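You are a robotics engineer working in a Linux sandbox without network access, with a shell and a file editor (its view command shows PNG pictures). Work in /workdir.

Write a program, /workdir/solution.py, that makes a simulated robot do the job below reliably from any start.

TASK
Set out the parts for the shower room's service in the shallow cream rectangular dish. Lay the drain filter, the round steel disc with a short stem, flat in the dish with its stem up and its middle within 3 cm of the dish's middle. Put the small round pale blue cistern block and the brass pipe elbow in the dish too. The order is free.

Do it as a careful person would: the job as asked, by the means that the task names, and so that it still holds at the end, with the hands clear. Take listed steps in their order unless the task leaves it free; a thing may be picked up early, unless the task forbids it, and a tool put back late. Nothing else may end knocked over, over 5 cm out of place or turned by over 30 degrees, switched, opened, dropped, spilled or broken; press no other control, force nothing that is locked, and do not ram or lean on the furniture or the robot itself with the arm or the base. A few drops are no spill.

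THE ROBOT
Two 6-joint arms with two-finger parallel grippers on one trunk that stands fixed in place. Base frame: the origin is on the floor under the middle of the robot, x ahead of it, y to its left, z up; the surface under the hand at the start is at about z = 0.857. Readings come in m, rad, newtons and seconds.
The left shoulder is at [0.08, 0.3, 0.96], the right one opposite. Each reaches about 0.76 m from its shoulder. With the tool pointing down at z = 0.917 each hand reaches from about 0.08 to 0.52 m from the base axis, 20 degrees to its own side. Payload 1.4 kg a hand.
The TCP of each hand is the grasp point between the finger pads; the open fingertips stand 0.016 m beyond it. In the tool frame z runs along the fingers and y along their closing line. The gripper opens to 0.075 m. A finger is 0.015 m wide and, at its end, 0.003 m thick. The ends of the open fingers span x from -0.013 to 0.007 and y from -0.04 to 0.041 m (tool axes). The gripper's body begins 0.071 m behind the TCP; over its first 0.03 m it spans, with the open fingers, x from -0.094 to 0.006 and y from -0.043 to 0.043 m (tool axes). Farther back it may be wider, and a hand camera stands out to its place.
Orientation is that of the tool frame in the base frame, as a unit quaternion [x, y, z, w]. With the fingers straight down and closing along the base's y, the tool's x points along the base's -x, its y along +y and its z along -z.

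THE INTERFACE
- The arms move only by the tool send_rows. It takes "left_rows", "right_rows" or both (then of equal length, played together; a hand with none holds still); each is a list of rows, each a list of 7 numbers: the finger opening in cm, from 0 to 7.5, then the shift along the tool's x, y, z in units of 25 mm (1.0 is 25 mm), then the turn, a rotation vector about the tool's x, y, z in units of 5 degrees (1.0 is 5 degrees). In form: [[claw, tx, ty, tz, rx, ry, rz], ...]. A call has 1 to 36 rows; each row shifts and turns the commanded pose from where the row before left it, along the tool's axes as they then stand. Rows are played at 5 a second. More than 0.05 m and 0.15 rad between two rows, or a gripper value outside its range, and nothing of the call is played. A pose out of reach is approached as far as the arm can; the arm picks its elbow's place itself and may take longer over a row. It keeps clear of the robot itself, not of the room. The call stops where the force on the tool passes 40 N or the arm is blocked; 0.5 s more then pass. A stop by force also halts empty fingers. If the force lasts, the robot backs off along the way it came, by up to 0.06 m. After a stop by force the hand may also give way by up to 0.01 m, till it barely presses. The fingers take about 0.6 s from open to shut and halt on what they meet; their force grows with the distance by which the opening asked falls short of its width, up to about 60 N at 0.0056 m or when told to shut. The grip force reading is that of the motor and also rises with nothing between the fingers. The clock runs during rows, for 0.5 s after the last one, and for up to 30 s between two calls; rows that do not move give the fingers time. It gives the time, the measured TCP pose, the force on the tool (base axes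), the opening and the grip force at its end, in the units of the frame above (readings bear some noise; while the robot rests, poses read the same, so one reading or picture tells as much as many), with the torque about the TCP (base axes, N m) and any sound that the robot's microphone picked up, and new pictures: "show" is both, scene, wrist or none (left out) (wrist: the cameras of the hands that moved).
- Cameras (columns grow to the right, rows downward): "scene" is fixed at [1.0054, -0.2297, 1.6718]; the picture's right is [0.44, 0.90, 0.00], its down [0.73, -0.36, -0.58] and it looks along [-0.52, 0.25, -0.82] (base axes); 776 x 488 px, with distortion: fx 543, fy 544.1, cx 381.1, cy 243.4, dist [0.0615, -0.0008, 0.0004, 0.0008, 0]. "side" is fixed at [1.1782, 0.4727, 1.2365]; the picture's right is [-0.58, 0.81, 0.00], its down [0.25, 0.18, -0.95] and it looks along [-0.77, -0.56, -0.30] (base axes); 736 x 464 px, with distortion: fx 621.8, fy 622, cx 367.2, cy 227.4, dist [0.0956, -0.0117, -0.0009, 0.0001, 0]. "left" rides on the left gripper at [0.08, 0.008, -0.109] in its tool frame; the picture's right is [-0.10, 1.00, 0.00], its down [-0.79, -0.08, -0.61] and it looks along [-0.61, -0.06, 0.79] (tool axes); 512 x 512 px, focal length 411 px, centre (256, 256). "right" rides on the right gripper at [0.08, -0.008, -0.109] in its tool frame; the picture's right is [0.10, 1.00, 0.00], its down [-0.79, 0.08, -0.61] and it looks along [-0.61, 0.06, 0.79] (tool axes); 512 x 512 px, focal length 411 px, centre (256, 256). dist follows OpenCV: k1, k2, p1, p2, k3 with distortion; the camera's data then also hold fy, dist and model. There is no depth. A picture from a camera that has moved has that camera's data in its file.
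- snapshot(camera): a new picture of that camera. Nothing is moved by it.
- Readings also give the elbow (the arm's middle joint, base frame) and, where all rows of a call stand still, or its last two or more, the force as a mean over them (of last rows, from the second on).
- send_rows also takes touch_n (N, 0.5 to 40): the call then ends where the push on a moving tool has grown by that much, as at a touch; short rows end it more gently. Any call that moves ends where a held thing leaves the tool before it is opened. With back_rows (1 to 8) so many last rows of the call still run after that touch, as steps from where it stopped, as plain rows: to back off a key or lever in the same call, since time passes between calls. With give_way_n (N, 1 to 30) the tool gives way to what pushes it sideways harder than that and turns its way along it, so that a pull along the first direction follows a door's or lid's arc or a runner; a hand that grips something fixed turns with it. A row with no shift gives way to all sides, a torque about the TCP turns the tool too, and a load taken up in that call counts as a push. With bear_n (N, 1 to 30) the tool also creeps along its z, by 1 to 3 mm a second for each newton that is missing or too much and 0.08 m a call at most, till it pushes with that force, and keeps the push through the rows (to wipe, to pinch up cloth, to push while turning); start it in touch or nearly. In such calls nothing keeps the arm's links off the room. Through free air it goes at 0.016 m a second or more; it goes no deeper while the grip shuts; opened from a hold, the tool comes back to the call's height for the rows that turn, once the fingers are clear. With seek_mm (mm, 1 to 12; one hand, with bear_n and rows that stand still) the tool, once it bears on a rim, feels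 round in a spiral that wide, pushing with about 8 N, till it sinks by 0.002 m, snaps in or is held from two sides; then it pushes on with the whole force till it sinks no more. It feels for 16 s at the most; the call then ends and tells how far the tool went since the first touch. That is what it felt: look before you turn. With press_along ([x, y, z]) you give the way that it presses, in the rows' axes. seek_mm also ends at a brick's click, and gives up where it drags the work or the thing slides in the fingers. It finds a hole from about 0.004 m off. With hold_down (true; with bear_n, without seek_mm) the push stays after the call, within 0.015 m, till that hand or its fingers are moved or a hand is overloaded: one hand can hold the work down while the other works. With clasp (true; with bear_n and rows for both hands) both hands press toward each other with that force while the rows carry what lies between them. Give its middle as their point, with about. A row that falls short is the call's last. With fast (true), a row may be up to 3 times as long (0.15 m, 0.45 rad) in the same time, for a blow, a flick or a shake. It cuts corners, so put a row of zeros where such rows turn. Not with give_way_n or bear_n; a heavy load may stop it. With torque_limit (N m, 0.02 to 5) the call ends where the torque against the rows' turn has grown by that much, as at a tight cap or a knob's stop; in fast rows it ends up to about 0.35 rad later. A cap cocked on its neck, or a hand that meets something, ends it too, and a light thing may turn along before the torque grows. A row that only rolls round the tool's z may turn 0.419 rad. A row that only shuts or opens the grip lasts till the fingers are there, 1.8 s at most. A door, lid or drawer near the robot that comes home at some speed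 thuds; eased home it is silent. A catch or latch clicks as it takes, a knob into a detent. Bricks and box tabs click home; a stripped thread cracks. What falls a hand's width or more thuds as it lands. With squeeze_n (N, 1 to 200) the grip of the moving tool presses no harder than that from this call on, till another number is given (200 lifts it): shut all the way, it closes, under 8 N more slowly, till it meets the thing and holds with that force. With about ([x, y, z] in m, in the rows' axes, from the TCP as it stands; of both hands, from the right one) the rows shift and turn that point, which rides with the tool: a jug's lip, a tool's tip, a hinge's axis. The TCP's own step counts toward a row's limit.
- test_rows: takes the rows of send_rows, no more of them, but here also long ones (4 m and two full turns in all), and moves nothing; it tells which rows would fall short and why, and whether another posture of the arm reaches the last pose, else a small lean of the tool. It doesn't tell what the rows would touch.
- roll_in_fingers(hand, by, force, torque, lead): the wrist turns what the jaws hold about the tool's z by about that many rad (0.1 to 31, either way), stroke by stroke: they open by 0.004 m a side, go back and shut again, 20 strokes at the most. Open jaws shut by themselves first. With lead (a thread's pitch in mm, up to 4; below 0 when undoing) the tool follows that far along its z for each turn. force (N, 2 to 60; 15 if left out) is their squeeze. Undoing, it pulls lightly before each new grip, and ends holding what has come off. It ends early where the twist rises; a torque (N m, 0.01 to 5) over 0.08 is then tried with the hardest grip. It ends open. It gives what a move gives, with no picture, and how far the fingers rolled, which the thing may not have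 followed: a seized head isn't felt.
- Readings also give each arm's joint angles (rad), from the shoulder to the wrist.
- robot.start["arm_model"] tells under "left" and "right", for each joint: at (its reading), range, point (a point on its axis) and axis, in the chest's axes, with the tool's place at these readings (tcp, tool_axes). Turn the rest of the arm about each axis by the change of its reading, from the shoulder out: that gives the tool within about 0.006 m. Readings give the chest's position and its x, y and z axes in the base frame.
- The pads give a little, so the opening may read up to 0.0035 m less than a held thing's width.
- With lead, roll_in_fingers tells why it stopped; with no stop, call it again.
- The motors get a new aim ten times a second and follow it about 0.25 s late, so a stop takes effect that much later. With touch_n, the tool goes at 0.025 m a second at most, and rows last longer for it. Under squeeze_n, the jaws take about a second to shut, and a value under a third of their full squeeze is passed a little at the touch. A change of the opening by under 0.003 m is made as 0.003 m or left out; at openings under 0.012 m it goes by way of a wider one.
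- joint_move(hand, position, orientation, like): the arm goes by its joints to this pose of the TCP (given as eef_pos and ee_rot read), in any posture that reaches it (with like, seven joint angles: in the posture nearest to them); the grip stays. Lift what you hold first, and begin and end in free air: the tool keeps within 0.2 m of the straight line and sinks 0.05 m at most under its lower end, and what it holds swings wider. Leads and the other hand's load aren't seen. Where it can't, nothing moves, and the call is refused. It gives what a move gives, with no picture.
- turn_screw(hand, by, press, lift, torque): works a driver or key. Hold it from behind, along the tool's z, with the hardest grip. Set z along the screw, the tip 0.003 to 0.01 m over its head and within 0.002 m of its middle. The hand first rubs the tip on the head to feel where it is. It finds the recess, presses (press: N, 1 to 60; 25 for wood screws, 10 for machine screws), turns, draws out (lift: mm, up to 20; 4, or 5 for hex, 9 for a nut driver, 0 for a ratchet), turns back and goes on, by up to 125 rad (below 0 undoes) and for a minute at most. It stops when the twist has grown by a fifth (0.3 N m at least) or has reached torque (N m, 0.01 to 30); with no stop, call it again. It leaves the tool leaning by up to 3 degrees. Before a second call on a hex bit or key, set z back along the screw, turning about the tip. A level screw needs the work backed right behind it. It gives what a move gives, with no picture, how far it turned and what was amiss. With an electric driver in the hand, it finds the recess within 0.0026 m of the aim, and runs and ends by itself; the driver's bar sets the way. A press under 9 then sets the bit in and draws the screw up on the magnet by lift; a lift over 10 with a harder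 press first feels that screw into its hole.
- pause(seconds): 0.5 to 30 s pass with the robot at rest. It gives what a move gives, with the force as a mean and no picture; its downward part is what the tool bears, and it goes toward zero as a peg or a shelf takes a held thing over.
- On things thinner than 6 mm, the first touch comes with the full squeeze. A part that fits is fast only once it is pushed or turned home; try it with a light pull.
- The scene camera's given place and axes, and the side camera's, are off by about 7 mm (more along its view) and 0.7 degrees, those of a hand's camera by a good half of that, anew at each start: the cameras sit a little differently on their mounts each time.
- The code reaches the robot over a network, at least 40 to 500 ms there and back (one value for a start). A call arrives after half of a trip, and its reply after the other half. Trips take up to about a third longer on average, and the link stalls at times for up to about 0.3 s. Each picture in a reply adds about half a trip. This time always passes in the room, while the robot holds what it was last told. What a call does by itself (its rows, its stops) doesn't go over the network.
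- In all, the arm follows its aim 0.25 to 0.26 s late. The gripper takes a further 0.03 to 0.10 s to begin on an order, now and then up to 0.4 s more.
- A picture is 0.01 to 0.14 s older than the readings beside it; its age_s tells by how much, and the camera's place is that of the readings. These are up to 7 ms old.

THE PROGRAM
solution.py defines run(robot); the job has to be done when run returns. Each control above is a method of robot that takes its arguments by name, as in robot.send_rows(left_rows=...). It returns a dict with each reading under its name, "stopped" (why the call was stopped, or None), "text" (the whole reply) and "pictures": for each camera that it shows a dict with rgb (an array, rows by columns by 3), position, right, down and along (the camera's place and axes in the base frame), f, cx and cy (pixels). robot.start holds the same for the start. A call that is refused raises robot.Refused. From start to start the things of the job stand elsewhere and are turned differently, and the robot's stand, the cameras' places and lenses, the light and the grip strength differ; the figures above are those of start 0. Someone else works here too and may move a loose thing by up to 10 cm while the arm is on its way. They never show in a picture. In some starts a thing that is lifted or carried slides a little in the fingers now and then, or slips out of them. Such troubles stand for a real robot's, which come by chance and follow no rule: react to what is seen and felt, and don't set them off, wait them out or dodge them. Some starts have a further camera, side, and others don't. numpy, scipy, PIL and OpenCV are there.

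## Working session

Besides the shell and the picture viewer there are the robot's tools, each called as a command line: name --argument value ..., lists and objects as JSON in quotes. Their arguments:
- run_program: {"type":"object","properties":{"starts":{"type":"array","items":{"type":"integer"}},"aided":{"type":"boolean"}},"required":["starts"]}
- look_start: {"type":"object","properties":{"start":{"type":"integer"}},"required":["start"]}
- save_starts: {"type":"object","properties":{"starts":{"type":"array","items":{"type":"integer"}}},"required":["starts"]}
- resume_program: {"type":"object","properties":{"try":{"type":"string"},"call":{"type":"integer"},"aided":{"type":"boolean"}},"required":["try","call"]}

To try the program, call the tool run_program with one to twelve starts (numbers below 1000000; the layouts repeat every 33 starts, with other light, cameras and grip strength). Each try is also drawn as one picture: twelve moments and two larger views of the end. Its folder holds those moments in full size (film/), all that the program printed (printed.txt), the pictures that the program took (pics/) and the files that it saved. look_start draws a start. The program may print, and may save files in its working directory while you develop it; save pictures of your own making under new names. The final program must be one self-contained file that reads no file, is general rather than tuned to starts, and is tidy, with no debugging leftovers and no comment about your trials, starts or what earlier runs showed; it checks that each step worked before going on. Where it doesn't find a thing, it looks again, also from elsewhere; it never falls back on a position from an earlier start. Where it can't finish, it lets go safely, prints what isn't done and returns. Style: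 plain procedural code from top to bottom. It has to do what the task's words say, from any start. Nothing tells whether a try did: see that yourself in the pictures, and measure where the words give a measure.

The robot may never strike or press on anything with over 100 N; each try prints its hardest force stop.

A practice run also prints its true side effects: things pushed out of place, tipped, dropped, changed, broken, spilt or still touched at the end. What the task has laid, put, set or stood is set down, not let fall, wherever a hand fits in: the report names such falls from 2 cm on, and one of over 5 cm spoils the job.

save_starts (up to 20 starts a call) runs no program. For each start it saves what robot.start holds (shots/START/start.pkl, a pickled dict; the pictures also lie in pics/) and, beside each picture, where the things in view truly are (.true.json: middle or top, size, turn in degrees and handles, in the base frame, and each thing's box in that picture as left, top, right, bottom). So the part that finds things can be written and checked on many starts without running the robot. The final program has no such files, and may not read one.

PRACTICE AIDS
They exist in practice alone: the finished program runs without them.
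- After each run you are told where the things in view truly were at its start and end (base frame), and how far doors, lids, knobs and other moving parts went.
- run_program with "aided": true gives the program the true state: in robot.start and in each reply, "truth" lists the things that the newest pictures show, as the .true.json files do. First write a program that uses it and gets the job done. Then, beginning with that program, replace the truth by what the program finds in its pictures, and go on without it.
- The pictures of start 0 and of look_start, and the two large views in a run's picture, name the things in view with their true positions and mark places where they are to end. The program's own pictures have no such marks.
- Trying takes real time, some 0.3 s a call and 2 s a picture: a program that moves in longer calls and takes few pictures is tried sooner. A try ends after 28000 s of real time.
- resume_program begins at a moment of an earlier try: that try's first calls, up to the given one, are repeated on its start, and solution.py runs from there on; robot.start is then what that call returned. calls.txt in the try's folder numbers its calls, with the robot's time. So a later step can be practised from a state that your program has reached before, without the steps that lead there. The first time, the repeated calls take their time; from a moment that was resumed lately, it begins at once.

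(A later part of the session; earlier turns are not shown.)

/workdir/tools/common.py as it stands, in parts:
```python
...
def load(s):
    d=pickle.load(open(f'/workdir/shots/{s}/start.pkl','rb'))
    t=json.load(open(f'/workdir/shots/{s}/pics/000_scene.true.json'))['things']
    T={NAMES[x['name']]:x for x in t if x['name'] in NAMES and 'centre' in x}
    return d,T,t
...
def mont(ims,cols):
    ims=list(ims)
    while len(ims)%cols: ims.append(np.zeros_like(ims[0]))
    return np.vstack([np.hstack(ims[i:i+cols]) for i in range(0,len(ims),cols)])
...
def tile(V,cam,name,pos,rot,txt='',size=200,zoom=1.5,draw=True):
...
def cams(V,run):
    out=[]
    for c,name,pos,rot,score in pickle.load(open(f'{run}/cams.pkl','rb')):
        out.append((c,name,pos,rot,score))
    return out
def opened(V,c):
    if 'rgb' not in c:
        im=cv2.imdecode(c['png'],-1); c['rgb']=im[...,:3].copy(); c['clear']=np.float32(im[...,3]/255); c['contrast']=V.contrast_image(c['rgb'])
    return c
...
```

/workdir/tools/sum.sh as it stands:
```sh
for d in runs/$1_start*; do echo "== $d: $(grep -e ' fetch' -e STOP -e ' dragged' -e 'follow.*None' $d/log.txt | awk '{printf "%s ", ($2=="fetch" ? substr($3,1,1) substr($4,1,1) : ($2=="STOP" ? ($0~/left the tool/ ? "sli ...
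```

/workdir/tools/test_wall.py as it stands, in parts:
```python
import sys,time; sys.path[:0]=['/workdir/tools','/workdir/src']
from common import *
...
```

run_program --starts '[99,100,101,111,112,114]' --aided true

```text
start 99: the program ran to its end; ended at 704 s after 273 calls; force stops 0; side effects: none; picture: runs/023_start99/film.png
truly, at the start (base frame, m): drain hair trap middle [0.662, 0.261, 0.876], turned -14.0 degrees; cream welcome tray top [0.623, 0.015, 0.865], turned 81.0 degrees; cistern block middle [0.736, -0.2, 0.873], turned -92.0 degrees; cream welcome tray middle [0.623, 0.015, 0.871], turned 81.0 degrees; brass elbow middle [0.494, -0.264, 0.872], turned 107.0 degrees; sewing things drawer middle [0.608, -0.553, 0.685], slid to 0.0 (shut 0.0, open 0.304); rechargeable cell middle [0.775, -0.366, 0.872], turned -100.0 degrees; rechargeable cell middle [0.779, -0.329, 0.872], turned -99.0 degrees; rechargeable cell middle [0.782, -0.298, 0.872], turned -98.0 degrees; cell tray middle [0.818, -0.334, 0.87], turned -97.0 degrees; flat key middle [0.79, -0.449, 0.864], turned 103.0 degrees; spare soaps drawer middle [0.675, 0.025, 0.685], slid to 0.0 (shut 0.0, open 0.304); plain soap round middle [0.834, 0.238, 0.87], turned 83.0 degrees; wind-up torch middle [0.538, -0.725, 0.883], turned -77.0 degrees
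truly, at the end (base frame, m): drain hair trap middle [0.62, 0.011, 0.88], turned -37.0 degrees; cream welcome tray top [0.624, 0.015, 0.865], turned 81.0 degrees; cistern block middle [0.698, -0.105, 0.873], turned -93.0 degrees; cream welcome tray middle [0.624, 0.015, 0.871], turned 81.0 degrees; brass elbow middle [0.641, -0.063, 0.876], turned 144.0 degrees
truly, parts that move: sewing things drawer slides from 0 (shut) to 304 (open) mm: 0 at the start, 0 to 0 on the way, 0 at the end; spare soaps drawer slides from 0 (shut) to 304 (open) mm: 0 at the start, 0 to 0 on the way, 0 at the end; door keys drawer slides from 0 (shut) to 304 (open) mm: 0 at the start, 0 to 0 on the way, 0 at the end; cell test key slides from 0 (shut) to 3 (open) mm: -0 at the start, -0 to -0 on the way, -0 at the end; torch crank turns from -1e+06 (shut) to 1e+06 (open) degrees: -0 at the start, -0 to -0 on the way, -0 at the end; torch switch slides from 0 (shut) to 3 (open) mm: -0 at the start, -0 to -0 on the way, -0 at the end
Not done: the block wasn't seen lying in the dish as asked.

start 100: the program ran to its end; ended at 750 s after 326 calls; force stops 0; side effects: none; picture: runs/023_start100/film.png
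truly, at the start (base frame, m): drain hair trap middle [0.615, 0.297, 0.869], turned 134.0 degrees; cream welcome tray top [0.588, 0.046, 0.858], turned -174.0 degrees; cistern block middle [0.728, -0.095, 0.866], turned -84.0 degrees; cream welcome tray middle [0.588, 0.046, 0.864], turned -174.0 degrees; brass elbow middle [0.729, -0.244, 0.865], turned 140.0 degrees; plain soap round middle [0.778, 0.33, 0.863], turned 93.0 degrees; spare soaps drawer middle [0.657, 0.094, 0.678], slid to 0.0 (shut 0.0, open 0.304); plain soap round middle [0.784, 0.21, 0.863], turned 93.0 degrees; plain soap round middle [0.796, 0.271, 0.863], turned 93.0 degrees; sewing things drawer middle [0.684, -0.487, 0.678], slid to 0.0 (shut 0.0, open 0.304); rechargeable cell middle [0.818, -0.276, 0.865], turned -91.0 degrees; rechargeable cell middle [0.816, -0.239, 0.865], turned -89.0 degrees; rechargeable cell middle [0.815, -0.207, 0.865], turned -89.0 degrees; travel bottle middle [0.823, 0.442, 0.902], turned 93.0 degrees
truly, at the end (base frame, m): drain hair trap middle [0.587, 0.046, 0.873], turned 117.0 degrees; cream welcome tray top [0.587, 0.049, 0.858], turned -173.0 degrees; cistern block middle [0.682, -0.034, 0.866], turned -57.0 degrees; cream welcome tray middle [0.587, 0.049, 0.864], turned -173.0 degrees; brass elbow middle [0.541, 0.014, 0.869], turned -154.0 degrees
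truly, parts that move: spare soaps drawer slides from 0 (shut) to 304 (open) mm: 0 at the start, 0 to 0 on the way, 0 at the end; sewing things drawer slides from 0 (shut) to 304 (open) mm: 0 at the start, 0 to 0 on the way, 0 at the end; cell test key slides from 0 (shut) to 3 (open) mm: -0 at the start, -0 to -0 on the way, -0 at the end; door keys drawer slides from 0 (shut) to 304 (open) mm: 0 at the start, 0 to 0 on the way, 0 at the end
Not done: the block wasn't seen lying in the dish as asked.

start 101: the program ran to its end; ended at 672 s after 312 calls; force stops 0; side effects: none; picture: runs/023_start101/film.png
truly, at the start (base frame, m): drain hair trap middle [0.701, 0.282, 0.881], turned 70.0 degrees; cream welcome tray top [0.66, -0.001, 0.87], turned 75.0 degrees; cistern block middle [0.751, -0.198, 0.878], turned -14.0 degrees; cream welcome tray middle [0.66, -0.001, 0.876], turned 75.0 degrees; brass elbow middle [0.597, -0.23, 0.877], turned -147.0 degrees; rechargeable cell middle [0.806, -0.343, 0.877], turned -96.0 degrees; rechargeable cell middle [0.8, -0.412, 0.877], turned -98.0 degrees; sewing things drawer middle [0.64, -0.604, 0.69], slid to 0.0 (shut 0.0, open 0.304); spare soaps drawer middle [0.687, -0.024, 0.69], slid to 0.0 (shut 0.0, open 0.304)
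truly, at the end (base frame, m): drain hair trap middle [0.649, -0.011, 0.885], turned 46.0 degrees; cream welcome tray top [0.658, 0.0, 0.87], turned 74.0 degrees; cistern block middle [0.724, -0.115, 0.878], turned -24.0 degrees; cream welcome tray middle [0.658, 0.0, 0.876], turned 74.0 degrees; brass elbow middle [0.678, -0.057, 0.881], turned -131.0 degrees
truly, parts that move: sewing things drawer slides from 0 (shut) to 304 (open) mm: 0 at the start, 0 to 0 on the way, 0 at the end; spare soaps drawer slides from 0 (shut) to 304 (open) mm: 0 at the start, 0 to 0 on the way, 0 at the end; cell test key slides from 0 (shut) to 3 (open) mm: -0 at the start, -0 to -0 on the way, -0 at the end; door keys drawer slides from 0 (shut) to 304 (open) mm: 0 at the start, 0 to 0 on the way, 0 at the end
Not done: the block wasn't seen lying in the dish as asked.

start 111: the program ran to its end; ended at 374 s after 188 calls; force stops 0; side effects: none; picture: runs/023_start111/film.png
truly, at the start (base frame, m): drain hair trap middle [0.58, 0.268, 0.873], turned 13.0 degrees; cream welcome tray top [0.602, 0.111, 0.862], turned -171.0 degrees; cistern block middle [0.728, -0.198, 0.87], turned -178.0 degrees; cream welcome tray middle [0.602, 0.111, 0.868], turned -171.0 degrees; brass elbow middle [0.562, -0.233, 0.869], turned -87.0 degrees; sewing things drawer middle [0.639, -0.535, 0.682], slid to 0.0 (shut 0.0, open 0.304); rechargeable cell middle [0.793, -0.3, 0.869], turned -94.0 degrees; rechargeable cell middle [0.792, -0.337, 0.869], turned -96.0 degrees; rechargeable cell middle [0.795, -0.268, 0.869], turned -94.0 degrees; plain soap round middle [0.807, 0.27, 0.867], turned 87.0 degrees; spare soaps drawer middle [0.664, 0.046,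 0.682], slid to 0.0 (shut 0.0, open 0.304); plain soap round middle [0.802, 0.15, 0.867], turned 87.0 degrees; plain soap round middle [0.82, 0.21, 0.867], turned 87.0 degrees; cell tray middle [0.832, -0.301, 0.867], turned -93.0 degrees; flat key middle [0.813, -0.418, 0.862], turned 107.0 degrees; torch switch middle [0.55, -0.722, 0.903], slid to -0.0 (shut 0.0, open 0.003)
truly, at the end (base frame, m): drain hair trap middle [0.607, 0.12, 0.877], turned -6.0 degrees; cream welcome tray top [0.602, 0.112, 0.862], turned -171.0 degrees; cistern block middle [0.668, 0.159, 0.879], turned -108.0 degrees; cream welcome tray middle [0.602, 0.112, 0.868], turned -171.0 degrees; brass elbow middle [0.528, 0.121, 0.873], turned -107.0 degrees
truly, parts that move: sewing things drawer slides from 0 (shut) to 304 (open) mm: 0 at the start, 0 to 0 on the way, 0 at the end; spare soaps drawer slides from 0 (shut) to 304 (open) mm: 0 at the start, 0 to 0 on the way, 0 at the end; torch switch slides from 0 (shut) to 3 (open) mm: -0 at the start, -0 to -0 on the way, -0 at the end; cell test key slides from 0 (shut) to 3 (open) mm: -0 at the start, -0 to -0 on the way, -0 at the end; door keys drawer slides from 0 (shut) to 304 (open) mm: 0 at the start, 0 to 0 on the way, 0 at the end

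start 112: the program ran to its end; ended at 302 s after 133 calls; force stops 0; side effects: none; picture: runs/023_start112/film.png
truly, at the start (base frame, m): drain hair trap middle [0.601, 0.287, 0.88], turned 16.0 degrees; cream welcome tray top [0.57, -0.027, 0.869], turned 176.0 degrees; cistern block middle [0.72, -0.182, 0.877], turned 112.0 degrees; cream welcome tray middle [0.57, -0.027, 0.875], turned 176.0 degrees; brass elbow middle [0.644, -0.311, 0.876], turned 94.0 degrees; rechargeable cell middle [0.768, -0.341, 0.875], turned -97.0 degrees; rechargeable cell middle [0.771, -0.309, 0.875], turned -97.0 degrees; rechargeable cell middle [0.764, -0.378, 0.875], turned -99.0 degrees; sewing things drawer middle [0.602, -0.569, 0.689], slid to 0.0 (shut 0.0, open 0.304); cell tray middle [0.807, -0.344, 0.874], turned -95.0 degrees; plain soap round middle [0.809, 0.228, 0.874], turned 85.0 degrees; flat key middle [0.781, -0.46, 0.868], turned 105.0 degrees; spare soaps drawer middle [0.655, 0.011, 0.689], slid to 0.0 (shut 0.0, open 0.304); plain soap round middle [0.818, 0.167, 0.874], turned 85.0 degrees; plain soap round middle [0.798, 0.108, 0.874], turned 85.0 degrees; rechargeable cell middle [0.845, -0.349, 0.875], turned -92.0 degrees
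truly, at the end (base frame, m): drain hair trap middle [0.566, -0.026, 0.884], turned -15.0 degrees; cream welcome tray top [0.57, -0.026, 0.869], turned 176.0 degrees; cistern block middle [0.498, -0.04, 0.881], turned 70.0 degrees; cream welcome tray middle [0.57, -0.026, 0.875], turned 176.0 degrees; brass elbow middle [0.65, -0.018, 0.88], turned 105.0 degrees
truly, parts that move: sewing things drawer slides from 0 (shut) to 304 (open) mm: 0 at the start, 0 to 0 on the way, 0 at the end; spare soaps drawer slides from 0 (shut) to 304 (open) mm: 0 at the start, 0 to 0 on the way, 0 at the end; cell test key slides from 0 (shut) to 3 (open) mm: -0 at the start, -0 to -0 on the way, -0 at the end; door keys drawer slides from 0 (shut) to 304 (open) mm: 0 at the start, 0 to 0 on the way, 0 at the end

start 114: the program ran to its end; ended at 305 s after 147 calls; force stops 0; side effects: none; picture: runs/023_start114/film.png
truly, at the start (base frame, m): drain hair trap middle [0.646, 0.197, 0.88], turned 43.0 degrees; cream welcome tray top [0.575, 0.03, 0.869], turned 174.0 degrees; cistern block middle [0.707, -0.283, 0.877], turned 29.0 degrees; cream welcome tray middle [0.575, 0.03, 0.875], turned 174.0 degrees; brass elbow middle [0.555, -0.106, 0.876], turned -55.0 degrees; rechargeable cell middle [0.785, -0.321, 0.875], turned -97.0 degrees; rechargeable cell middle [0.782, -0.353, 0.875], turned -97.0 degrees; rechargeable cell middle [0.779, -0.389, 0.875], turned -99.0 degrees; sewing things drawer middle [0.616, -0.58, 0.689], slid to 0.0 (shut 0.0, open 0.304); cell tray middle [0.821, -0.356, 0.874], turned -95.0 degrees; plain soap round middle [0.825, 0.216, 0.874], turned 85.0 degrees; flat key middle [0.795, -0.472, 0.868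], turned 105.0 degrees; spare soaps drawer middle [0.671, 0.0, 0.689], slid to 0.0 (shut 0.0, open 0.304)
truly, at the end (base frame, m): drain hair trap middle [0.58, 0.031, 0.884], turned 26.0 degrees; cream welcome tray top [0.576, 0.031, 0.869], turned 175.0 degrees; cistern block middle [0.644, 0.004, 0.881], turned 49.0 degrees; cream welcome tray middle [0.576, 0.031, 0.875], turned 175.0 degrees; brass elbow middle [0.509, 0.019, 0.88], turned 29.0 degrees
truly, parts that move: sewing things drawer slides from 0 (shut) to 304 (open) mm: 0 at the start, 0 to 0 on the way, 0 at the end; spare soaps drawer slides from 0 (shut) to 304 (open) mm: 0 at the start, 0 to 0 on the way, 0 at the end; cell test key slides from 0 (shut) to 3 (open) mm: -0 at the start, -0 to -0 on the way, -0 at the end; door keys drawer slides from 0 (shut) to 304 (open) mm: 0 at the start, 0 to 0 on the way, 0 at the end
```

```bash
cd /workdir && sh tools/sum.sh 023
```

```text
== runs/023_start100: fl slip fl er er dragged er dragged br br follow br follow er dragged er slip br follow br follow br follow br dragged br dragged br follow br follow br follow br follow 
134 TRUTH-dropped elbow 0.022 [0.642, -0.04, 0.865] tilt 0 291 TRUTH-dropped block 0.02 [0.682, -0.034, 0.866] tilt 0 750 TRUTH FAIL filter 0,3 h4 tilt0 | elbow 50,29 h2 tilt0 | block -84,94 h0 tilt0 750 END {'elbow', 'filter'} 
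== runs/023_start101: fl er er br br br follow br dragged br follow br dragged br dragged br dragged br dragged br dragged br dragged br dragged 
88 TRUTH-dropped elbow 0.023 [0.624, -0.128, 0.886] tilt 40 229 TRUTH-dropped block 0.017 [0.723, -0.116, 0.878] tilt 0 672 TRUTH FAIL filter -13,6 h4 tilt0 | elbow -49,-35 h3 tilt0 | block -92,-95 h0 tilt0 672 END {'filter', 'elbow'} 
== runs/023_start111: fl follow fl er er dragged el br bl follow bl dragged bl 
114 TRUTH-dropped elbow 0.023 [0.584, 0.02, 0.877] tilt 33 264 TRUTH-dropped block 0.019 [0.66, 0.022, 0.875] tilt 90 373 TRUTH OK filter -6,-7 h4 tilt0 | elbow 72,-20 h3 tilt0 | block -73,-36 h2 tilt90 373 END {'elbow', 'block', 'filter'} 
== runs/023_start112: fl er er br br 
122 TRUTH-dropped elbow 0.022 [0.618, -0.126, 0.884] tilt 36 242 TRUTH-dropped block 0.018 [0.698, -0.137, 0.877] tilt 0 301 TRUTH OK filter 4,0 h4 tilt0 | elbow -79,-14 h2 tilt0 | block 71,19 h4 tilt0 301 END {'block', 'filter', 'elbow'} 
== runs/023_start114: fl er er follow er fr br br 
88 TRUTH-dropped elbow 0.023 [0.566, -0.082, 0.876] tilt 0 248 TRUTH-dropped block 0.019 [0.629, -0.072, 0.877] tilt 0 305 TRUTH OK filter -4,-0 h4 tilt0 | elbow 66,18 h2 tilt0 | block -70,21 h4 tilt0 305 END {'block', 'filter', 'elbow'} 
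== runs/023_start99: fl er er br br follow br follow br follow br follow br follow br follow br follow br 
98 TRUTH-dropped elbow 0.023 [0.582, -0.127, 0.872] tilt 0 201 TRUTH-dropped block 0.02 [0.698, -0.105, 0.873] tilt 0 695 TRUTH FAIL filter -5,3 h4 tilt0 | elbow -74,-29 h2 tilt0 | block -107,-92 h0 tilt0 695 END {'filter', 'elbow'} 
```

```bash
cd /workdir && f(){ awk -v a=$2 -v b=$3 '$1>=a && $1<=b' runs/023_start$1/log.txt | grep -v -e ' see .*\(dish\|filter\|elbow\)' -e lies -e dishcheck -e release -e ' see .*block.* 0\.[123][0-9]*$' | cut -c1-170; }; f 99 225 310; echo; f 101 270 420; echo; f 100 310 370
```

```text
231   see 49 block [ 0.705 -0.098  0.874] 0.71
231  grasp left block cost 107.2 az 0.0 tilt 58.0 hi 0.006 sh 0.006 open 0.068 grip 9 spare -0.028
231  grasp right block cost 2.9 az -8.0 tilt 50.0 hi 0.003 sh 0.0 open 0.05 grip 8 spare 0.019
231 fetch block right
238  dish right shift [ 4.8 12.7 -1.1] twist [ 0.1  0.  -0.2]
246   see 53 block [ 0.705 -0.096  0.872] 0.56
246   see 54 block [ 0.705 -0.096  0.872] 0.56
246  grasp right block cost 2.2 az -8.0 tilt 52.0 hi 0.006 sh 0.0 open 0.068 grip 8 spare 0.019
251    move right [ 0.681 -0.1    0.927] [-2.6 -1.4  0.8] [0. 0. 0.]
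251   see 55 block [ 0.703 -0.088  0.873] 0.47
251  follow block [-1.6  7.7  1.7] None
256  dish right shift [ 4.7 13.  -1.2] twist [ 0.1  0.2 -0.2]
256   see 60 block [ 0.66  -0.089  0.874] 0.41
264  dish right shift [ 1.5 15.1 -1.3] twist [ 0.4 -0.5 -0.4]
264   see 66 block [0.655 0.022 0.851] 0.4
264   see 69 block [0.653 0.021 0.851] 0.4
273  dish right shift [ 6.8 13.8 -1.4] twist [ 0.7  1.  -0.6]
283   see 76 block [ 0.705 -0.098  0.875] 0.71
283  grasp left block cost 108.3 az 0.0 tilt 58.0 hi 0.006 sh 0.006 open 0.068 grip 9 spare -0.028
283  grasp right block cost 2.9 az -8.0 tilt 50.0 hi 0.003 sh 0.0 open 0.05 grip 8 spare 0.019
283 fetch block right
290  dish right shift [ 5.  12.4 -0.4] twist [ 0.1  0.1 -0.2]
298   see 80 block [ 0.705 -0.095  0.872] 0.55
298   see 81 block [ 0.704 -0.096  0.872] 0.55
298  grasp right block cost 2.4 az -8.0 tilt 52.0 hi 0.006 sh 0.0 open 0.068 grip 8 spare 0.02
303    move right [ 0.681 -0.099  0.927] [-2.2  0.3  1.3] [0. 0. 0.]
303   see 82 block [ 0.703 -0.088  0.874] 0.47
303  follow block [-1.1  7.3  2.4] None
307  dish right shift [ 4.9 12.  -1.3] twist [ 0.2  0.2 -0.3]
307   see 87 block [ 0.702 -0.088  0.846] 0.4

272   see 55 block [ 0.736 -0.096  0.882] 0.58
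272   see 56 block [ 0.736 -0.095  0.882] 0.57
272  grasp right block cost 8.2 az -8.0 tilt 56.0 hi 0.006 sh 0.0 open 0.05 grip 8 spare 0.005
272  drag right block cost 0.2 [  8.  56. -30.] beyond 0.008 pull [-0.025 -0.054  0.   ] spare 0.021 body 0.029 dist 0.706
279    move right [ 0.71  -0.1    0.949] [2.3 0.4 2.7] [0. 0. 0.]
279   see 57 block [ 0.739 -0.104  0.885] 0.49
279  follow block [ 3.2 -8.   2.3] None
283  dish right shift [10.7 14.8  4. ] twist [-3.1 -0.4  2.2]
283   see 62 block [0.669 0.045 0.856] 0.49
290  dish right shift [12.3 19.6  4.8] twist [-3.  -0.3  2.1]
299  dish right shift [ 8.1 13.   4.6] twist [-3.6 -0.3  2.7]
308   see 73 block [ 0.726 -0.093  0.884] 0.79
308  grasp left block cost 260.3 az -8.0 tilt 58.0 hi 0.006 sh 0.006 open 0.068 grip 8 spare -0.071
308  grasp right block cost 7.2 az -8.0 tilt 54.0 hi 0.006 sh 0.0 open 0.05 grip 8 spare 0.005
308 fetch block right
316  dish right shift [10.7 15.   4.3] twist [-3.2 -0.5  2.4]
323   see 77 block [ 0.737 -0.097  0.883] 0.59
323   see 78 block [ 0.738 -0.097  0.882] 0.59
323  grasp right block cost 8.0 az -8.0 tilt 56.0 hi 0.006 sh 0.0 open 0.05 grip 8 spare 0.005
323  drag right block cost 0.1 [  0.  58. -30.] beyond 0.008 pull [-0.034 -0.049  0.   ] spare 0.024 body 0.024 dist 0.707
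330    move right [ 0.71  -0.098  0.95 ] [1.9 0.9 3.9] [0. 0. 0.]
330   see 79 block [ 0.739 -0.103  0.885] 0.51
330  follow block [ 2.2 -5.5  2.2] 
332    move right [ 0.732 -0.097  0.927] [ 0.4 -0.8 -1. ] [-0.7 -0.3 -1.4]
334    down [-0.6 -0.2  0.4] [-2.4, -0.5, 1.9]
335    down [0.5 0.4 0.2] [-0.7, 0.3, 2.0]
340    dragged [ -0.1  -0.5 -13.3]
347   see 80 block [ 0.726 -0.093  0.884] 0.8
347  grasp left block cost 260.9 az -8.0 tilt 58.0 hi 0.006 sh 0.006 open 0.068 grip 8 spare -0.071
347  grasp right block cost 6.5 az -8.0 tilt 54.0 hi 0.006 sh 0.0 open 0.05 grip 8 spare 0.007
347 fetch block right
355  dish right shift [10.9 14.9  5. ] twist [-3.2 -0.4  2.4]
361   see 84 block [ 0.735 -0.097  0.883] 0.57
361   see 85 block [ 0.73  -0.098  0.884] 0.58
361  grasp right block cost 7.8 az -8.0 tilt 56.0 hi 0.006 sh 0.0 open 0.05 grip 8 spare 0.008
361  drag right block cost 0.3 [  8.  56. -30.] beyond 0.008 pull [-0.025 -0.054  0.   ] spare 0.024 body 0.029 dist 0.705
368    move right [ 0.709 -0.101  0.951] [3.6 0.2 3.7] [0. 0. 0.]
368   see 86 block [ 0.74  -0.105  0.885] 0.48
368  follow block [ 5.5 -7.8  1.7] None
372  dish right shift [10.8 15.1  3.8] twist [-3.1 -0.4  2.3]
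372   see 91 block [0.67  0.045 0.857] 0.49
378  dish right shift [12.1 19.7  5.2] twist [-3.  -0.3  2.2]
387  dish right shift [ 8.4 13.5  5.1] twist [-3.6 -0.3  2.7]
395   see 102 block [ 0.726 -0.093  0.884] 0.79
395  grasp left block cost 261.0 az -8.0 tilt 58.0 hi 0.006 sh 0.006 open 0.068 grip 8 spare -0.071
395  grasp right block cost 7.0 az -8.0 tilt 54.0 hi 0.006 sh 0.0 open 0.05 grip 8 spare 0.005
395 fetch block right
402  dish right shift [10.8 15.7  4.5] twist [-3.1 -0.6  2.4]
408   see 106 block [ 0.738 -0.096  0.883] 0.59
408   see 107 block [ 0.738 -0.096  0.883] 0.58
408  grasp right block cost 8.1 az 0.0 tilt 56.0 hi 0.006 sh 0.0 open 0.05 grip 9 spare 0.007
408  drag right block cost 0.1 [  0.  58. -30.] beyond 0.008 pull [-0.034 -0.049  0.   ] spare 0.022 body 0.024 dist 0.708
416    move right [ 0.711 -0.096  0.95 ] [ 2.5 -0.2  1.1] [0. 0. 0.]
416   see 108 block [ 0.739 -0.104  0.885] 0.51
416  follow block [ 1.1 -8.   2. ] 
418    move right [ 0.731 -0.099  0.927] [-0.4 -0.7 -2.2] [-0.9  0.1 -0.4]
420    down [ 1.  -0.3  1.1] [0.8, 0.0, 1.4]

313   see 45 block [ 0.675 -0.053  0.873] 0.54
313   see 46 block [0.701 0.015 0.893] 0.0
313  grasp right block cost 12.7 az 24.0 tilt 54.0 hi 0.006 sh 0.003 open 0.05 grip 12 spare 0.023
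313  drag right block cost 1.8 [ 0. 54.  0.] beyond 0.008 pull [ 0.049 -0.034  0.   ] spare 0.043 body 0.024 dist 0.663
319    move right [ 0.64 -0.06  0.94] [ 4.   0.9 -2.5] [0. 0. 0.]
319   see 47 block [ 0.676 -0.053  0.871] 0.43
319  follow block [ 1.4 -0.3 -1.7] None
326   see 49 block [ 0.689 -0.045  0.869] 0.75
326  grasp left block cost 38.7 az 16.0 tilt 56.0 hi 0.006 sh 0.006 open 0.068 grip 11 spare 0.002
326  grasp right block cost 29.6 az 16.0 tilt 54.0 hi 0.006 sh 0.003 open 0.068 grip 11 spare 0.016
326 fetch block right
338  dish right shift [10.5 -8.9  2.9] twist [ 0.6 -1.3 -0.4]
343   see 52 block [ 0.724 -0.036  0.846] 0.48
343   see 53 block [ 0.666 -0.041  0.842] 0.0
346   see 54 block [ 0.673 -0.058  0.874] 0.43
346   see 55 block [ 0.701 -0.024  0.899] 0.0
350   see 56 block [ 0.696 -0.045  0.865] 0.54
350   see 57 block [ 0.74  -0.08   0.888] 0.0
350  grasp right block cost 30.4 az 0.0 tilt 54.0 hi 0.006 sh 0.0 open 0.068 grip 9 spare 0.015
350  drag right block cost 0.1 [  8.  56. -15.] beyond 0.008 pull [-0.005 -0.06   0.   ] spare 0.024 body 0.022 dist 0.685
358    move right [ 0.669 -0.052  0.932] [ 2.7  1.3 -2.8] [0. 0. 0.]
358   see 58 block [ 0.697 -0.047  0.866] 0.44
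358  follow block [ 1.6 -2.   1.3] None
365   see 60 block [ 0.689 -0.045  0.869] 0.74
365  grasp left elbow cost 36.2 az -19.0 tilt 52.0 hi 0.002 sh 0.006 open 0.058 grip 2 spare 0.013
365  grasp right elbow cost 31.3 az 2.0 tilt 40.0 hi 0.0 sh 0.003 open 0.074 grip 1 spare 0.022
365 fetch elbow right
```

```bash
cd /workdir && cat > tools/tiles.py <<'E'
import sys; sys.path[:0]=['/workdir/tools','/workdir/src']
from common import *
import c_arm as V
ims=[]
for a in sys.argv[1:]:
    r,ks=a.split(':'); C=cams(V,'/workdir/runs/'+r)
    for k in map(int,ks.split(',')):
        c,n,p,R,s=C[k]; ims.append(tile(V,opened(V,c),n,p,R,'',size=250,zoom=2.6 if n!='dish' else 1.2)[::-1,::-1].copy())
        cv2.putText(ims[-1],f'{r[9:]} #{k} {n} {s:.2f}',(3,14),0,.5,(200,0,0),2)
cv2.imwrite('/workdir/view/a.png',mont(ims,6))
E
python3 tools/tiles.py 023_start99:53,55 023_start101:55,57,79,108 023_start100:45,47,52,54,56,58
```

```text
(no output)
```

View /workdir/view/a.png

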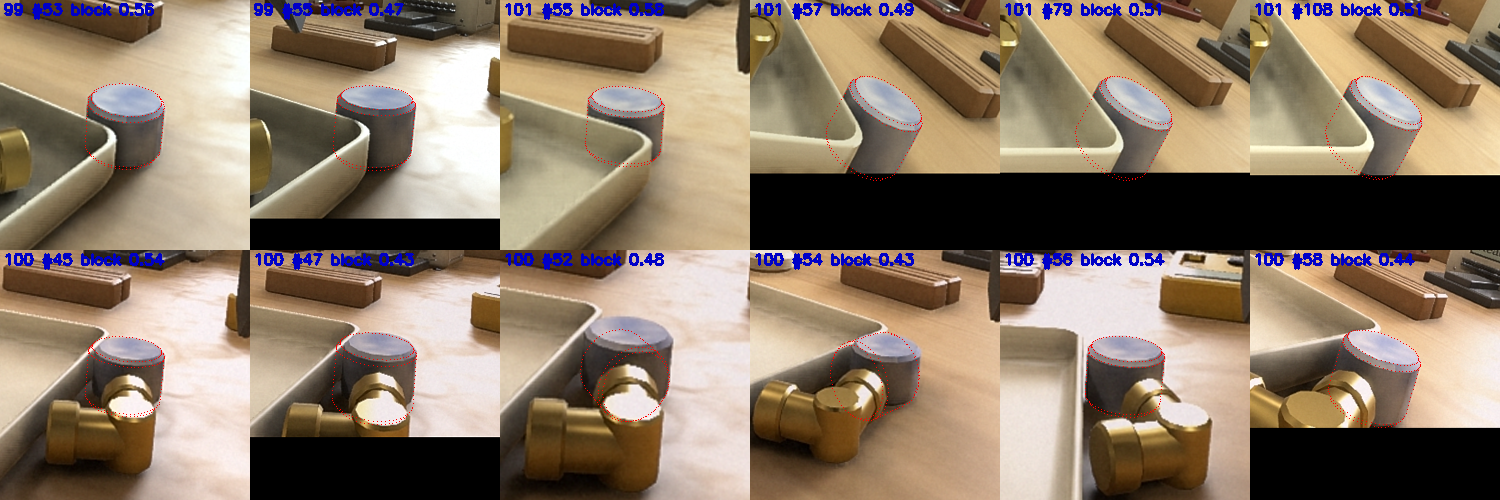

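```bash
cd /workdir && cat > tools/drags.py <<'E'
import sys,pickle,numpy as np,glob
np.set_printoptions(suppress=True,precision=3)
for d in sys.argv[1:]:
    L=open(d+'/log.txt').read().splitlines()
    if not any('dragged' in l for l in L): continue
    try: C=pickle.load(open(d+'/cams.pkl','rb'))
    except Exception: continue
    for l in L:
        t=l.split()
        if t[1]=='drag': last=l; n=t[3]
        if t[1]=='dragged':
            b=[c[0]['truth'] for c in C if c[0]['t']<int(t[0])][-1]; a=[c[0]['truth'] for c in C if c[0]['t']>int(t[0])]
            if a and b: print(d[5:],last[:last.index('spare')].replace('  ',' '),'moved',np.subtract(a[0][n]['centre'],b[n]['centre'])[:2],'tilt',b[n]['tilt'],'dz',t[-1])
E
python3 tools/drags.py runs/01[1-9]* runs/02[0-3]* | cut -c1-190; echo; grep -h -B1 'follow.*None' runs/0[12][0-2456789]*/log.txt | awk '$2=="see"{printf "%s %s; ",$4,$NF}'
```

```text
011_start18 114 drag right block cost 7.4 [-8. 74. 90.] beyond 0.004 pull [-0.056 -0.02 -0.  ]  moved [-0.046 -0.018] tilt 0 dz -1.9]
011_start18 153 drag right block cost 0.4 [ 8. 66. -45.] beyond 0.008 pull [-0.052 -0.03 -0.  ]  moved [-0.046 -0.025] tilt 0 dz -0.5]
011_start8 105 drag right block cost 0.3 [ 0. 66. -45.] beyond 0.008 pull [-0.059 -0.01 -0.  ]  moved [-0.049 -0.009] tilt 0 dz -0.3]
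011_start9 217 drag left block cost 1.5 [ 16. 66. -60.] beyond 0.008 pull [-0.056 0.022 0.  ]  moved [-0.036  0.014] tilt 0 dz -1.2]

filter 0.08; elbow 0.29; filter 0.27; filter 0.07; filter 0.15; filter 0.14; filter 0.13; filter 0.08; elbow 0.0; block 0.22; Traceback (most recent call last):
  File "/workdir/tools/drags.py", line 4, in <module>
    L=open(d+'/log.txt').read().splitlines()
      ~~~~^^^^^^^^^^^^^^
FileNotFoundError: [Errno 2] No such file or directory: 'runs/012_start18/log.txt'
```

```bash
cd /workdir && python3 tools/drags.py runs/01[4-8]* runs/02[0-3]* | cut -c1-190; f(){ awk -v a=$2 -v b=$3 '$1>=a && $1<=b' runs/023_start$1/log.txt | grep -v -e ' see .*\(dish\|filter\)' -e lies -e dishcheck -e release -e ' see .* 0\.[0123][0-9]*$' -e 'dish right'| cut -c1-170; }; f 100 160 262;  f 100 385 470
```

```text
014_start18 253 drag right block cost 7.0 [-8. 74. 90.] beyond 0.004 pull [-0.057 -0.02 -0.  ]  moved [-0.047 -0.018] tilt 0 dz -2.4]
014_start18 294 drag right block cost 0.3 [ 8. 66. -45.] beyond 0.008 pull [-0.052 -0.03 -0.  ]  moved [-0.046 -0.025] tilt 0 dz -0.6]
014_start44 130 drag right block cost 0.3 [ 0. 64. -45.] beyond 0.008 pull [-0.057 -0.017 -0.  ]  moved [-0.049 -0.016] tilt 0 dz -0.5]
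022_start107 135 drag right block cost 0.3 [ 0. 64. -45.] beyond 0.008 pull [-0.059 -0.01 -0.  ]  moved [-0.043 -0.008] tilt 0 dz ]
022_start110 211 drag right block cost 3.6 [ 0. 70. -60.] beyond 0.008 pull [-0.058 0.016 0.  ]  moved [-0.05   0.015] tilt 0 dz -0.7]
023_start100 156 drag right elbow cost 0.0 [ 8. 46. 0.] beyond 0.008 pull [-0.005 -0.06  0.  ]  moved [0. 0.] tilt 0 dz ]
023_start100 205 drag right elbow cost 0.0 [ 8. 46. 0.] beyond 0.008 pull [-0.005 -0.06  0.  ]  moved [0.    0.001] tilt 0 dz -13.3]
023_start100 380 drag right elbow cost 0.0 [ 0. 42. 0.] beyond 0.008 pull [ 0.005 -0.06  0.  ]  moved [ 0.007 -0.045] tilt 0 dz -0.8]
023_start100 556 drag right block cost 0.0 [ 0. 56. 0.] beyond 0.008 pull [-0.034 -0.049 0.  ]  moved [0. 0.] tilt 0 dz -8.8]
023_start100 591 drag right block cost 0.1 [ 8. 56. -15.] beyond 0.008 pull [-0.034 -0.049 0.  ]  moved [0. 0.] tilt 0 dz -10.6]
023_start101 323 drag right block cost 0.1 [ 0. 58. -30.] beyond 0.008 pull [-0.034 -0.049 0.  ]  moved [0. 0.] tilt 0 dz -13.3]
023_start101 408 drag right block cost 0.1 [ 0. 58. -30.] beyond 0.008 pull [-0.034 -0.049 0.  ]  moved [0. 0.] tilt 0 dz -11.8]
023_start101 446 drag right block cost 0.2 [ 0. 58. -30.] beyond 0.008 pull [-0.034 -0.049 0.  ]  moved [0. 0.] tilt 0 dz -13.2]
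023_start101 486 drag right block cost 0.1 [ 0. 58. -30.] beyond 0.008 pull [-0.034 -0.049 0.  ]  moved [0. 0.] tilt 0 dz -13.5]
023_start101 528 drag right block cost 0.2 [ 8. 56. -30.] beyond 0.008 pull [-0.025 -0.054 0.  ]  moved [0.001 0.   ] tilt 0 dz -13.4]
023_start101 568 drag right block cost 0.1 [ 0. 58. -30.] beyond 0.008 pull [-0.034 -0.049 0.  ]  moved [0. 0.] tilt 0 dz -12.3]
023_start101 606 drag right block cost 0.1 [ 0. 58. -30.] beyond 0.008 pull [-0.034 -0.049 0.  ]  moved [0. 0.] tilt 0 dz -9.2]
023_start111 134 drag right elbow cost 0.0 [ 0. 42. 0.] beyond 0.008 pull [ 0.016 -0.058 0.  ]  moved [ 0.008 -0.012] tilt 33 dz -21.5]
023_start111 305 drag left block cost 0.0 [ 0. 50. -15.] beyond 0.008 pull [-0.049 -0.034 0.  ]  moved [-0.106 -0.069] tilt 90 dz -12.1]
170    move right [ 0.631 -0.072  0.93 ] [ 3.8  1.4 -1.7] [0. 0. 0.]
170   see 27 elbow [ 0.654 -0.055  0.866] 0.63
170  follow elbow [-4.5 -2.1  3.3] 
172    move right [ 0.644 -0.064  0.908] [0.4 0.5 0.9] [-1.3 -0.5  0.6]
174    down [0.1 0.  2.7] [-3.9, -2.2, 1.1]
174    down [ 0.3 -0.1  0.9] [1.4, 0.0, 2.2]
179    dragged [ -1.1   0.2 -13. ]
187   see 28 elbow [ 0.65  -0.051  0.867] 0.59
187   see 29 block [ 0.733 -0.105  0.869] 0.81
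187  grasp left elbow cost 34.9 az -12.0 tilt 52.0 hi 0.002 sh 0.003 open 0.058 grip 2 spare 0.01
187  grasp right elbow cost 30.8 az 9.0 tilt 50.0 hi 0.0 sh 0.0 open 0.074 grip 1 spare 0.049
187 fetch elbow right
205   see 32 elbow [ 0.659 -0.053  0.864] 0.58
205   see 33 elbow [ 0.664 -0.052  0.854] 0.6
205  grasp right elbow cost 31.3 az 20.0 tilt 47.0 hi 0.0 sh 0.0 open 0.075 grip 5 spare 0.024
205  drag right elbow cost 0.0 [ 8. 46.  0.] beyond 0.008 pull [-0.005 -0.06   0.   ] spare 0.025 body 0.042 dist 0.648
219    move right [ 0.632 -0.072  0.93 ] [ 2.   2.  -3.6] [0. 0. 0.]
219   see 34 elbow [ 0.654 -0.056  0.866] 0.63
219  follow elbow [-5.3 -2.3  2.8] 
221    move right [ 0.644 -0.064  0.908] [-1.1  0.8 -2.8] [-0.7 -0.7  1.2]
222    move right [ 0.644 -0.064  0.908] [ 0.8 -0.7 -0.8] [-0.3 -1.   2.2]
224    down [0.3 0.9 3.5] [-4.2, -1.5, 0.6]
225    down [0.6 1.5 1.9] [-6.7, -2.8, 0.2]
226    down [1.  1.2 0.3] [1.8, 0.8, 0.5]
230    dragged [  0.3   1.7 -13.3]
238   see 35 elbow [ 0.65  -0.051  0.867] 0.59
238   see 36 block [ 0.733 -0.106  0.869] 0.81
238  grasp left block cost 200.3 az 0.0 tilt 58.0 hi 0.006 sh 0.006 open 0.068 grip 9 spare -0.054
238  grasp right block cost 4.7 az 0.0 tilt 56.0 hi 0.006 sh 0.003 open 0.068 grip 9 spare 0.01
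238 fetch block right
255   see 39 block [ 0.741 -0.107  0.865] 0.75
255  grasp right block cost 6.4 az 0.0 tilt 56.0 hi 0.006 sh 0.003 open 0.068 grip 9 spare 0.003
258    move right [ 0.715 -0.115  0.92 ] [-0.3  0.7 -4.2] [0. 0. 0.]
258   see 40 block [ 0.741 -0.109  0.865] 0.7
258  follow block [-0.2 -1.4 -0.1] 
260    move right [ 0.734 -0.111  0.908] [1.8 1.2 6.7] [ 0.1 -0.2  1.5]
261    move right [ 0.734 -0.111  0.908] [ -4.6  -0.9 -24.8] [-0.5 -0.7 -0.9]
262    move right [ 0.734 -0.111  0.908] [ 0.6  0.9 19. ] [ 1.1 -0.4  7.8]
391    move right [ 0.617 -0.072  0.933] [-0.4  0.5 -5.2] [0. 0. 0.]
391   see 65 elbow [ 0.644 -0.057  0.867] 0.61
391  follow elbow [-2.5 -0.4  1.5] 
393    move right [ 0.633 -0.064  0.909] [ 2.   0.2 -2. ] [ 0.1 -0.2  1.8]
395    down [ 1.3  1.4 -0.3] [6.6, 3.6, 2.2]
399    dragged [ 6.5  8.8 -0.8]
406   see 66 elbow [ 0.648 -0.098  0.867] 0.62
406   see 67 block [ 0.689 -0.045  0.869] 0.77
406  grasp left elbow cost 35.0 az -14.0 tilt 54.0 hi 0.002 sh 0.006 open 0.058 grip 2 spare -0.005
406  grasp right elbow cost 0.1 az 8.0 tilt 40.0 hi 0.0 sh 0.0 open 0.074 grip 1 spare 0.028
406 fetch elbow right
422   see 70 elbow [ 0.656 -0.1    0.863] 0.54
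422   see 71 elbow [ 0.657 -0.1    0.855] 0.51
422  grasp right elbow cost 0.0 az 12.0 tilt 40.0 hi 0.0 sh 0.0 open 0.074 grip 1 spare 0.02
431    move right [ 0.629 -0.114  0.914] [ 0.1  0.9 -4.5] [0. 0. 0.]
431   see 72 elbow [ 0.652 -0.102  0.866] 0.65
431  follow elbow [-4.  -2.2  3. ] 
433    move right [ 0.642 -0.107  0.905] [ 1.1  1.1 -2. ] [-0.  -0.3  1.6]
434    move right [ 0.642 -0.107  0.887] [ 0.3 -1.4 -5.5] [-0.4 -0.7  2.3]
435    move right [ 0.642 -0.107  0.887] [ 0.7  1.5 -0.9] [-0.6 -0.2  4.2]
436    move right [ 0.642 -0.107  0.877] [ 0.1 -1.1  0.1] [-0.8 -0.8  4.6]
439  closed 0.0432 31.3
440    move right [ 0.642 -0.107  0.91 ] [-0.5 -0.1 -1.2] [-0.9 -0.4  4.5]
445 STOP stopped in row 12 (right hand): the held thing left the tool; the commanded pose is now the measured one clock: 445.0 left_eef_pos: [0.3153, 0.3081, 1.0267] left
450   see 74 elbow [0.554 0.002 0.869] 0.66
458   see 76 block [ 0.689 -0.045  0.869] 0.76
458  grasp left block cost 53.5 az -8.0 tilt 56.0 hi 0.006 sh 0.006 open 0.068 grip 8 spare 0.004
458  grasp right block cost 29.5 az 8.0 tilt 52.0 hi 0.006 sh 0.006 open 0.068 grip 10 spare 0.016
458 fetch block right
467   see 78 elbow [0.553 0.002 0.869] 0.66
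```

```bash
cd /workdir && awk '$2>328 && $2<343' runs/023_start101/calls.txt | cut -c1-80; python3 - <<'E'
import pickle,numpy as np
np.set_printoptions(precision=4,suppress=True)
for d,a0,b0 in (('023_start101',329,341),('022_start107',140,156),('023_start100',171,180),('023_start100',392,400)):
  M=pickle.load(open(f'/workdir/runs/{d}/moves.pkl','rb')); print(d)
  for a,r in M:
    if a0<r['clock']<b0:
        print(r['clock'],a['right'][0][0],a['right'][1],np.array(r['right_eef_pos']),r['right_contact_force'],r['right_opening'],r['right_joint angles'])
E
ls tools
```

```text
155 330.3 s send_rows
156 330.4 s snapshot
157 332.3 s send_rows
158 333.5 s send_rows
159 334.4 s send_rows
160 335.4 s send_rows
161 336.1 s send_rows
162 339.5 s send_rows
163 340.9 s send_rows
164 342.2 s send_rows
023_start101
330.3 [ 0.7007 -0.1095  0.9421] 0.0 [ 0.7016 -0.1118  0.9491] [4.5, 1.4, 1.8] 0.0094 [0.344, 0.923, 0.0, 0.956, 0.223, 1.669, -0.536]
332.3 [ 0.7209 -0.1147  0.9159] 0.0 [ 0.7214 -0.1133  0.9214] [-5.7, -1.4, 0.2] 0.0 [0.33, 1.054, 0.0, 0.815, 0.237, 1.663, -0.543]
333.5 [ 0.7191 -0.1126  0.9   ] 0.0 [ 0.7207 -0.1125  0.9101] [1.2, 0.5, 1.9] 0.0 [0.332, 1.059, 0.0, 0.85, 0.201, 1.663, -0.546]
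334.4 [ 0.7191 -0.1126  0.897 ] 0.0 [ 0.7204 -0.1127  0.9078] [-2.4, -0.5, 1.9] 0.0 [0.332, 1.059, 0.0, 0.859, 0.192, 1.663, -0.546]
335.4 [ 0.7191 -0.1126  0.894 ] 0.0 [ 0.7215 -0.1121  0.9076] [-0.7, 0.3, 2.0] 0.0 [0.332, 1.061, 0.0, 0.86, 0.183, 1.658, -0.546]
336.1 [ 0.7191 -0.1126  0.897 ] 0.0 [ 0.7216 -0.1122  0.9077] [-7.5, -2.5, 0.7] 0.0 [0.332, 1.061, 0.0, 0.859, 0.183, 1.658, -0.546]
339.5 [ 0.6866 -0.1632  0.9055] 0.0 [ 0.6865 -0.1621  0.8941] [6.7, 2.3, -0.7] 0.0 [0.264, 0.848, 0.0, 1.304, -0.031, 1.606, -0.576]
340.9 [ 0.6863 -0.162   0.9593] 0.0 [ 0.6864 -0.1617  0.9448] [1.6, 0.7, -3.5] 0.0 [0.264, 0.796, 0.0, 1.182, 0.152, 1.606, -0.576]
022_start107
142.4 [ 0.735  -0.1835  0.9296] 0.0 [ 0.7362 -0.1859  0.9397] [-5.3, -0.4, 0.9] 0.0 [0.222, 0.965, 0.0, 0.972, 0.112, 1.611, -0.75]
144.6 [ 0.7568 -0.1792  0.9088] 0.0 [ 0.7576 -0.1806  0.9154] [-15.5, -4.4, -0.1] 0.0 [0.222, 1.121, 0.0, 0.775, 0.15, 1.609, -0.752]
145.9 [ 0.7553 -0.1793  0.892 ] 0.0 [ 0.7575 -0.1803  0.9035] [-4.2, -1.4, 1.8] 0.0 [0.222, 1.133, 0.0, 0.799, 0.119, 1.609, -0.75]
146.9 [ 0.7553 -0.1793  0.889 ] 0.0 [ 0.7577 -0.1808  0.9008] [-0.4, -0.6, 1.6] 0.0 [0.22, 1.133, 0.0, 0.806, 0.108, 1.609, -0.752]
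148.0 [ 0.7553 -0.1793  0.886 ] 0.0 [ 0.7576 -0.1804  0.8991] [-3.4, -1.4, 0.8] 0.0 [0.222, 1.133, 0.0, 0.817, 0.094, 1.609, -0.75]
149.0 [ 0.7553 -0.1793  0.883 ] 0.0 [ 0.7584 -0.1807  0.8991] [-1.4, -0.7, 2.4] 0.0 [0.22, 1.134, 0.0, 0.82, 0.087, 1.609, -0.752]
149.9 [ 0.7553 -0.1793  0.886 ] 0.0 [ 0.7585 -0.181   0.8994] [-1.0, 0.0, 2.5] 0.0 [0.22, 1.134, 0.0, 0.819, 0.087, 1.609, -0.752]
153.3 [ 0.6985 -0.1896  0.8977] 0.0 [ 0.7034 -0.192   0.8994] [11.0, 2.3, -0.7] 0.0 [0.222, 0.855, 0.0, 1.365, -0.195, 1.609, -0.752]
154.8 [ 0.7039 -0.1917  0.9556] 0.0 [ 0.7043 -0.1925  0.9431] [6.2, 0.7, -2.1] 0.0 [0.222, 0.798, 0.0, 1.281, -0.051, 1.609, -0.75]
155.8 [ 0.7048 -0.1922  0.9556] 0.0 [ 0.705  -0.1923  0.945 ] [-2.2, -0.6, -2.3] 0.0 [0.222, 0.799, 0.0, 1.269, -0.035, 1.611, -0.752]
023_start100
171.5 [ 0.633  -0.0527  0.9029] 0.0 [ 0.6337 -0.0541  0.9064] [-6.4, -3.4, 0.0] 0.0 [0.379, 0.956, 0.0, 0.867, 0.545, 1.447, -0.106]
172.6 [ 0.6312 -0.0552  0.8911] 0.0 [ 0.6325 -0.0551  0.8944] [4.9, 2.3, 2.2] 0.0 [0.38, 0.955, 0.0, 0.922, 0.496, 1.452, -0.103]
173.6 [ 0.6312 -0.0552  0.8881] 0.0 [ 0.6334 -0.0546  0.8932] [-3.9, -2.2, 1.1] 0.0 [0.38, 0.955, 0.0, 0.925, 0.489, 1.452, -0.103]
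174.5 [ 0.6312 -0.0552  0.8851] 0.0 [ 0.6336 -0.0547  0.8914] [1.4, 0.0, 2.2] 0.0 [0.38, 0.955, 0.0, 0.935, 0.475, 1.452, -0.103]
175.3 [ 0.6312 -0.0552  0.8881] 0.0 [ 0.6338 -0.0551  0.8916] [-0.2, -0.6, 1.4] 0.0 [0.379, 0.955, 0.0, 0.934, 0.476, 1.452, -0.103]
178.6 [ 0.6277 -0.1172  0.8903] 0.0 [ 0.627  -0.1142  0.8775] [4.2, 1.3, -0.1] 0.0 [0.278, 0.853, 0.0, 1.162, 0.38, 1.382, -0.18]
023_start100
393.1 [ 0.6232 -0.0561  0.9045] 0.0 [ 0.6239 -0.0549  0.9046] [-14.1, -6.4, -1.5] 0.0 [0.41, 0.997, 0.0, 0.759, 0.684, 1.573, 0.017]
394.2 [ 0.6213 -0.0545  0.9016] 0.0 [ 0.6221 -0.0535  0.8918] [8.3, 4.8, 1.5] 0.0 [0.412, 0.986, 0.0, 0.834, 0.621, 1.574, 0.019]
395.1 [ 0.6213 -0.0545  0.8986] 0.0 [ 0.6232 -0.0537  0.8913] [6.6, 3.6, 2.2] 0.0 [0.412, 0.984, 0.0, 0.841, 0.609, 1.574, 0.019]
395.9 [ 0.6213 -0.0545  0.9016] 0.0 [ 0.6232 -0.0537  0.8912] [2.2, 0.3, 0.6] 0.0 [0.412, 0.984, 0.0, 0.84, 0.611, 1.574, 0.019]
399.1 [ 0.6286 -0.1153  0.8921] 0.0 [ 0.6336 -0.106   0.8908] [12.7, 5.5, 1.6] 0.0 [0.309, 0.899, 0.0, 1.014, 0.497, 1.492, -0.058]
__pycache__
build.py
common.py
dev.py
dishmove.py
dishset.py
drags.py
ed.py
exp.py
exp_drop.py
exp_relay.py
exp_wall.py
fallback_019.txt
kin.py
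mont.py
moves.py
rimcands.py
sum.sh
summ.py
test_dish.py
test_mount.py
test_rim.py
test_scene.py
test_wall.py
tiles.py
wristcol.py
```

```bash
cd /workdir && cat > solution.py <<'E'
import numpy as np, cv2
from scipy.spatial.transform import Rotation
def run(robot):
    np.set_printoptions(precision=4,suppress=True)
    ims=[]; r=robot.start
    for i in range(8):
        s=robot.snapshot(camera='right'); t=s['truth']; t=t['things'] if isinstance(t,dict) else t
        print(i,r['right_eef_pos'],r['right_contact_force'],[(x['centre'],x['tilt']) for x in t if 'block' in x['name'] and 'centre' in x])
        ims.append(cv2.resize(np.uint8(s['pictures']['right']['rgb'])[60:310,110:360][::-1,::-1,::-1],(375,375)))
        R=Rotation.from_quat(r['right_ee_rot']).as_matrix()
        d=np.array([-.034,-.049,0.0085])/8/2@R/.025
        r=robot.send_rows(right_rows=[[0,*map(float,d),0,0,0]]*2)
    cv2.imwrite('strip.png',np.vstack([np.hstack(ims[:4]),np.hstack(ims[4:])]))
E
```

```text
(no output)
```

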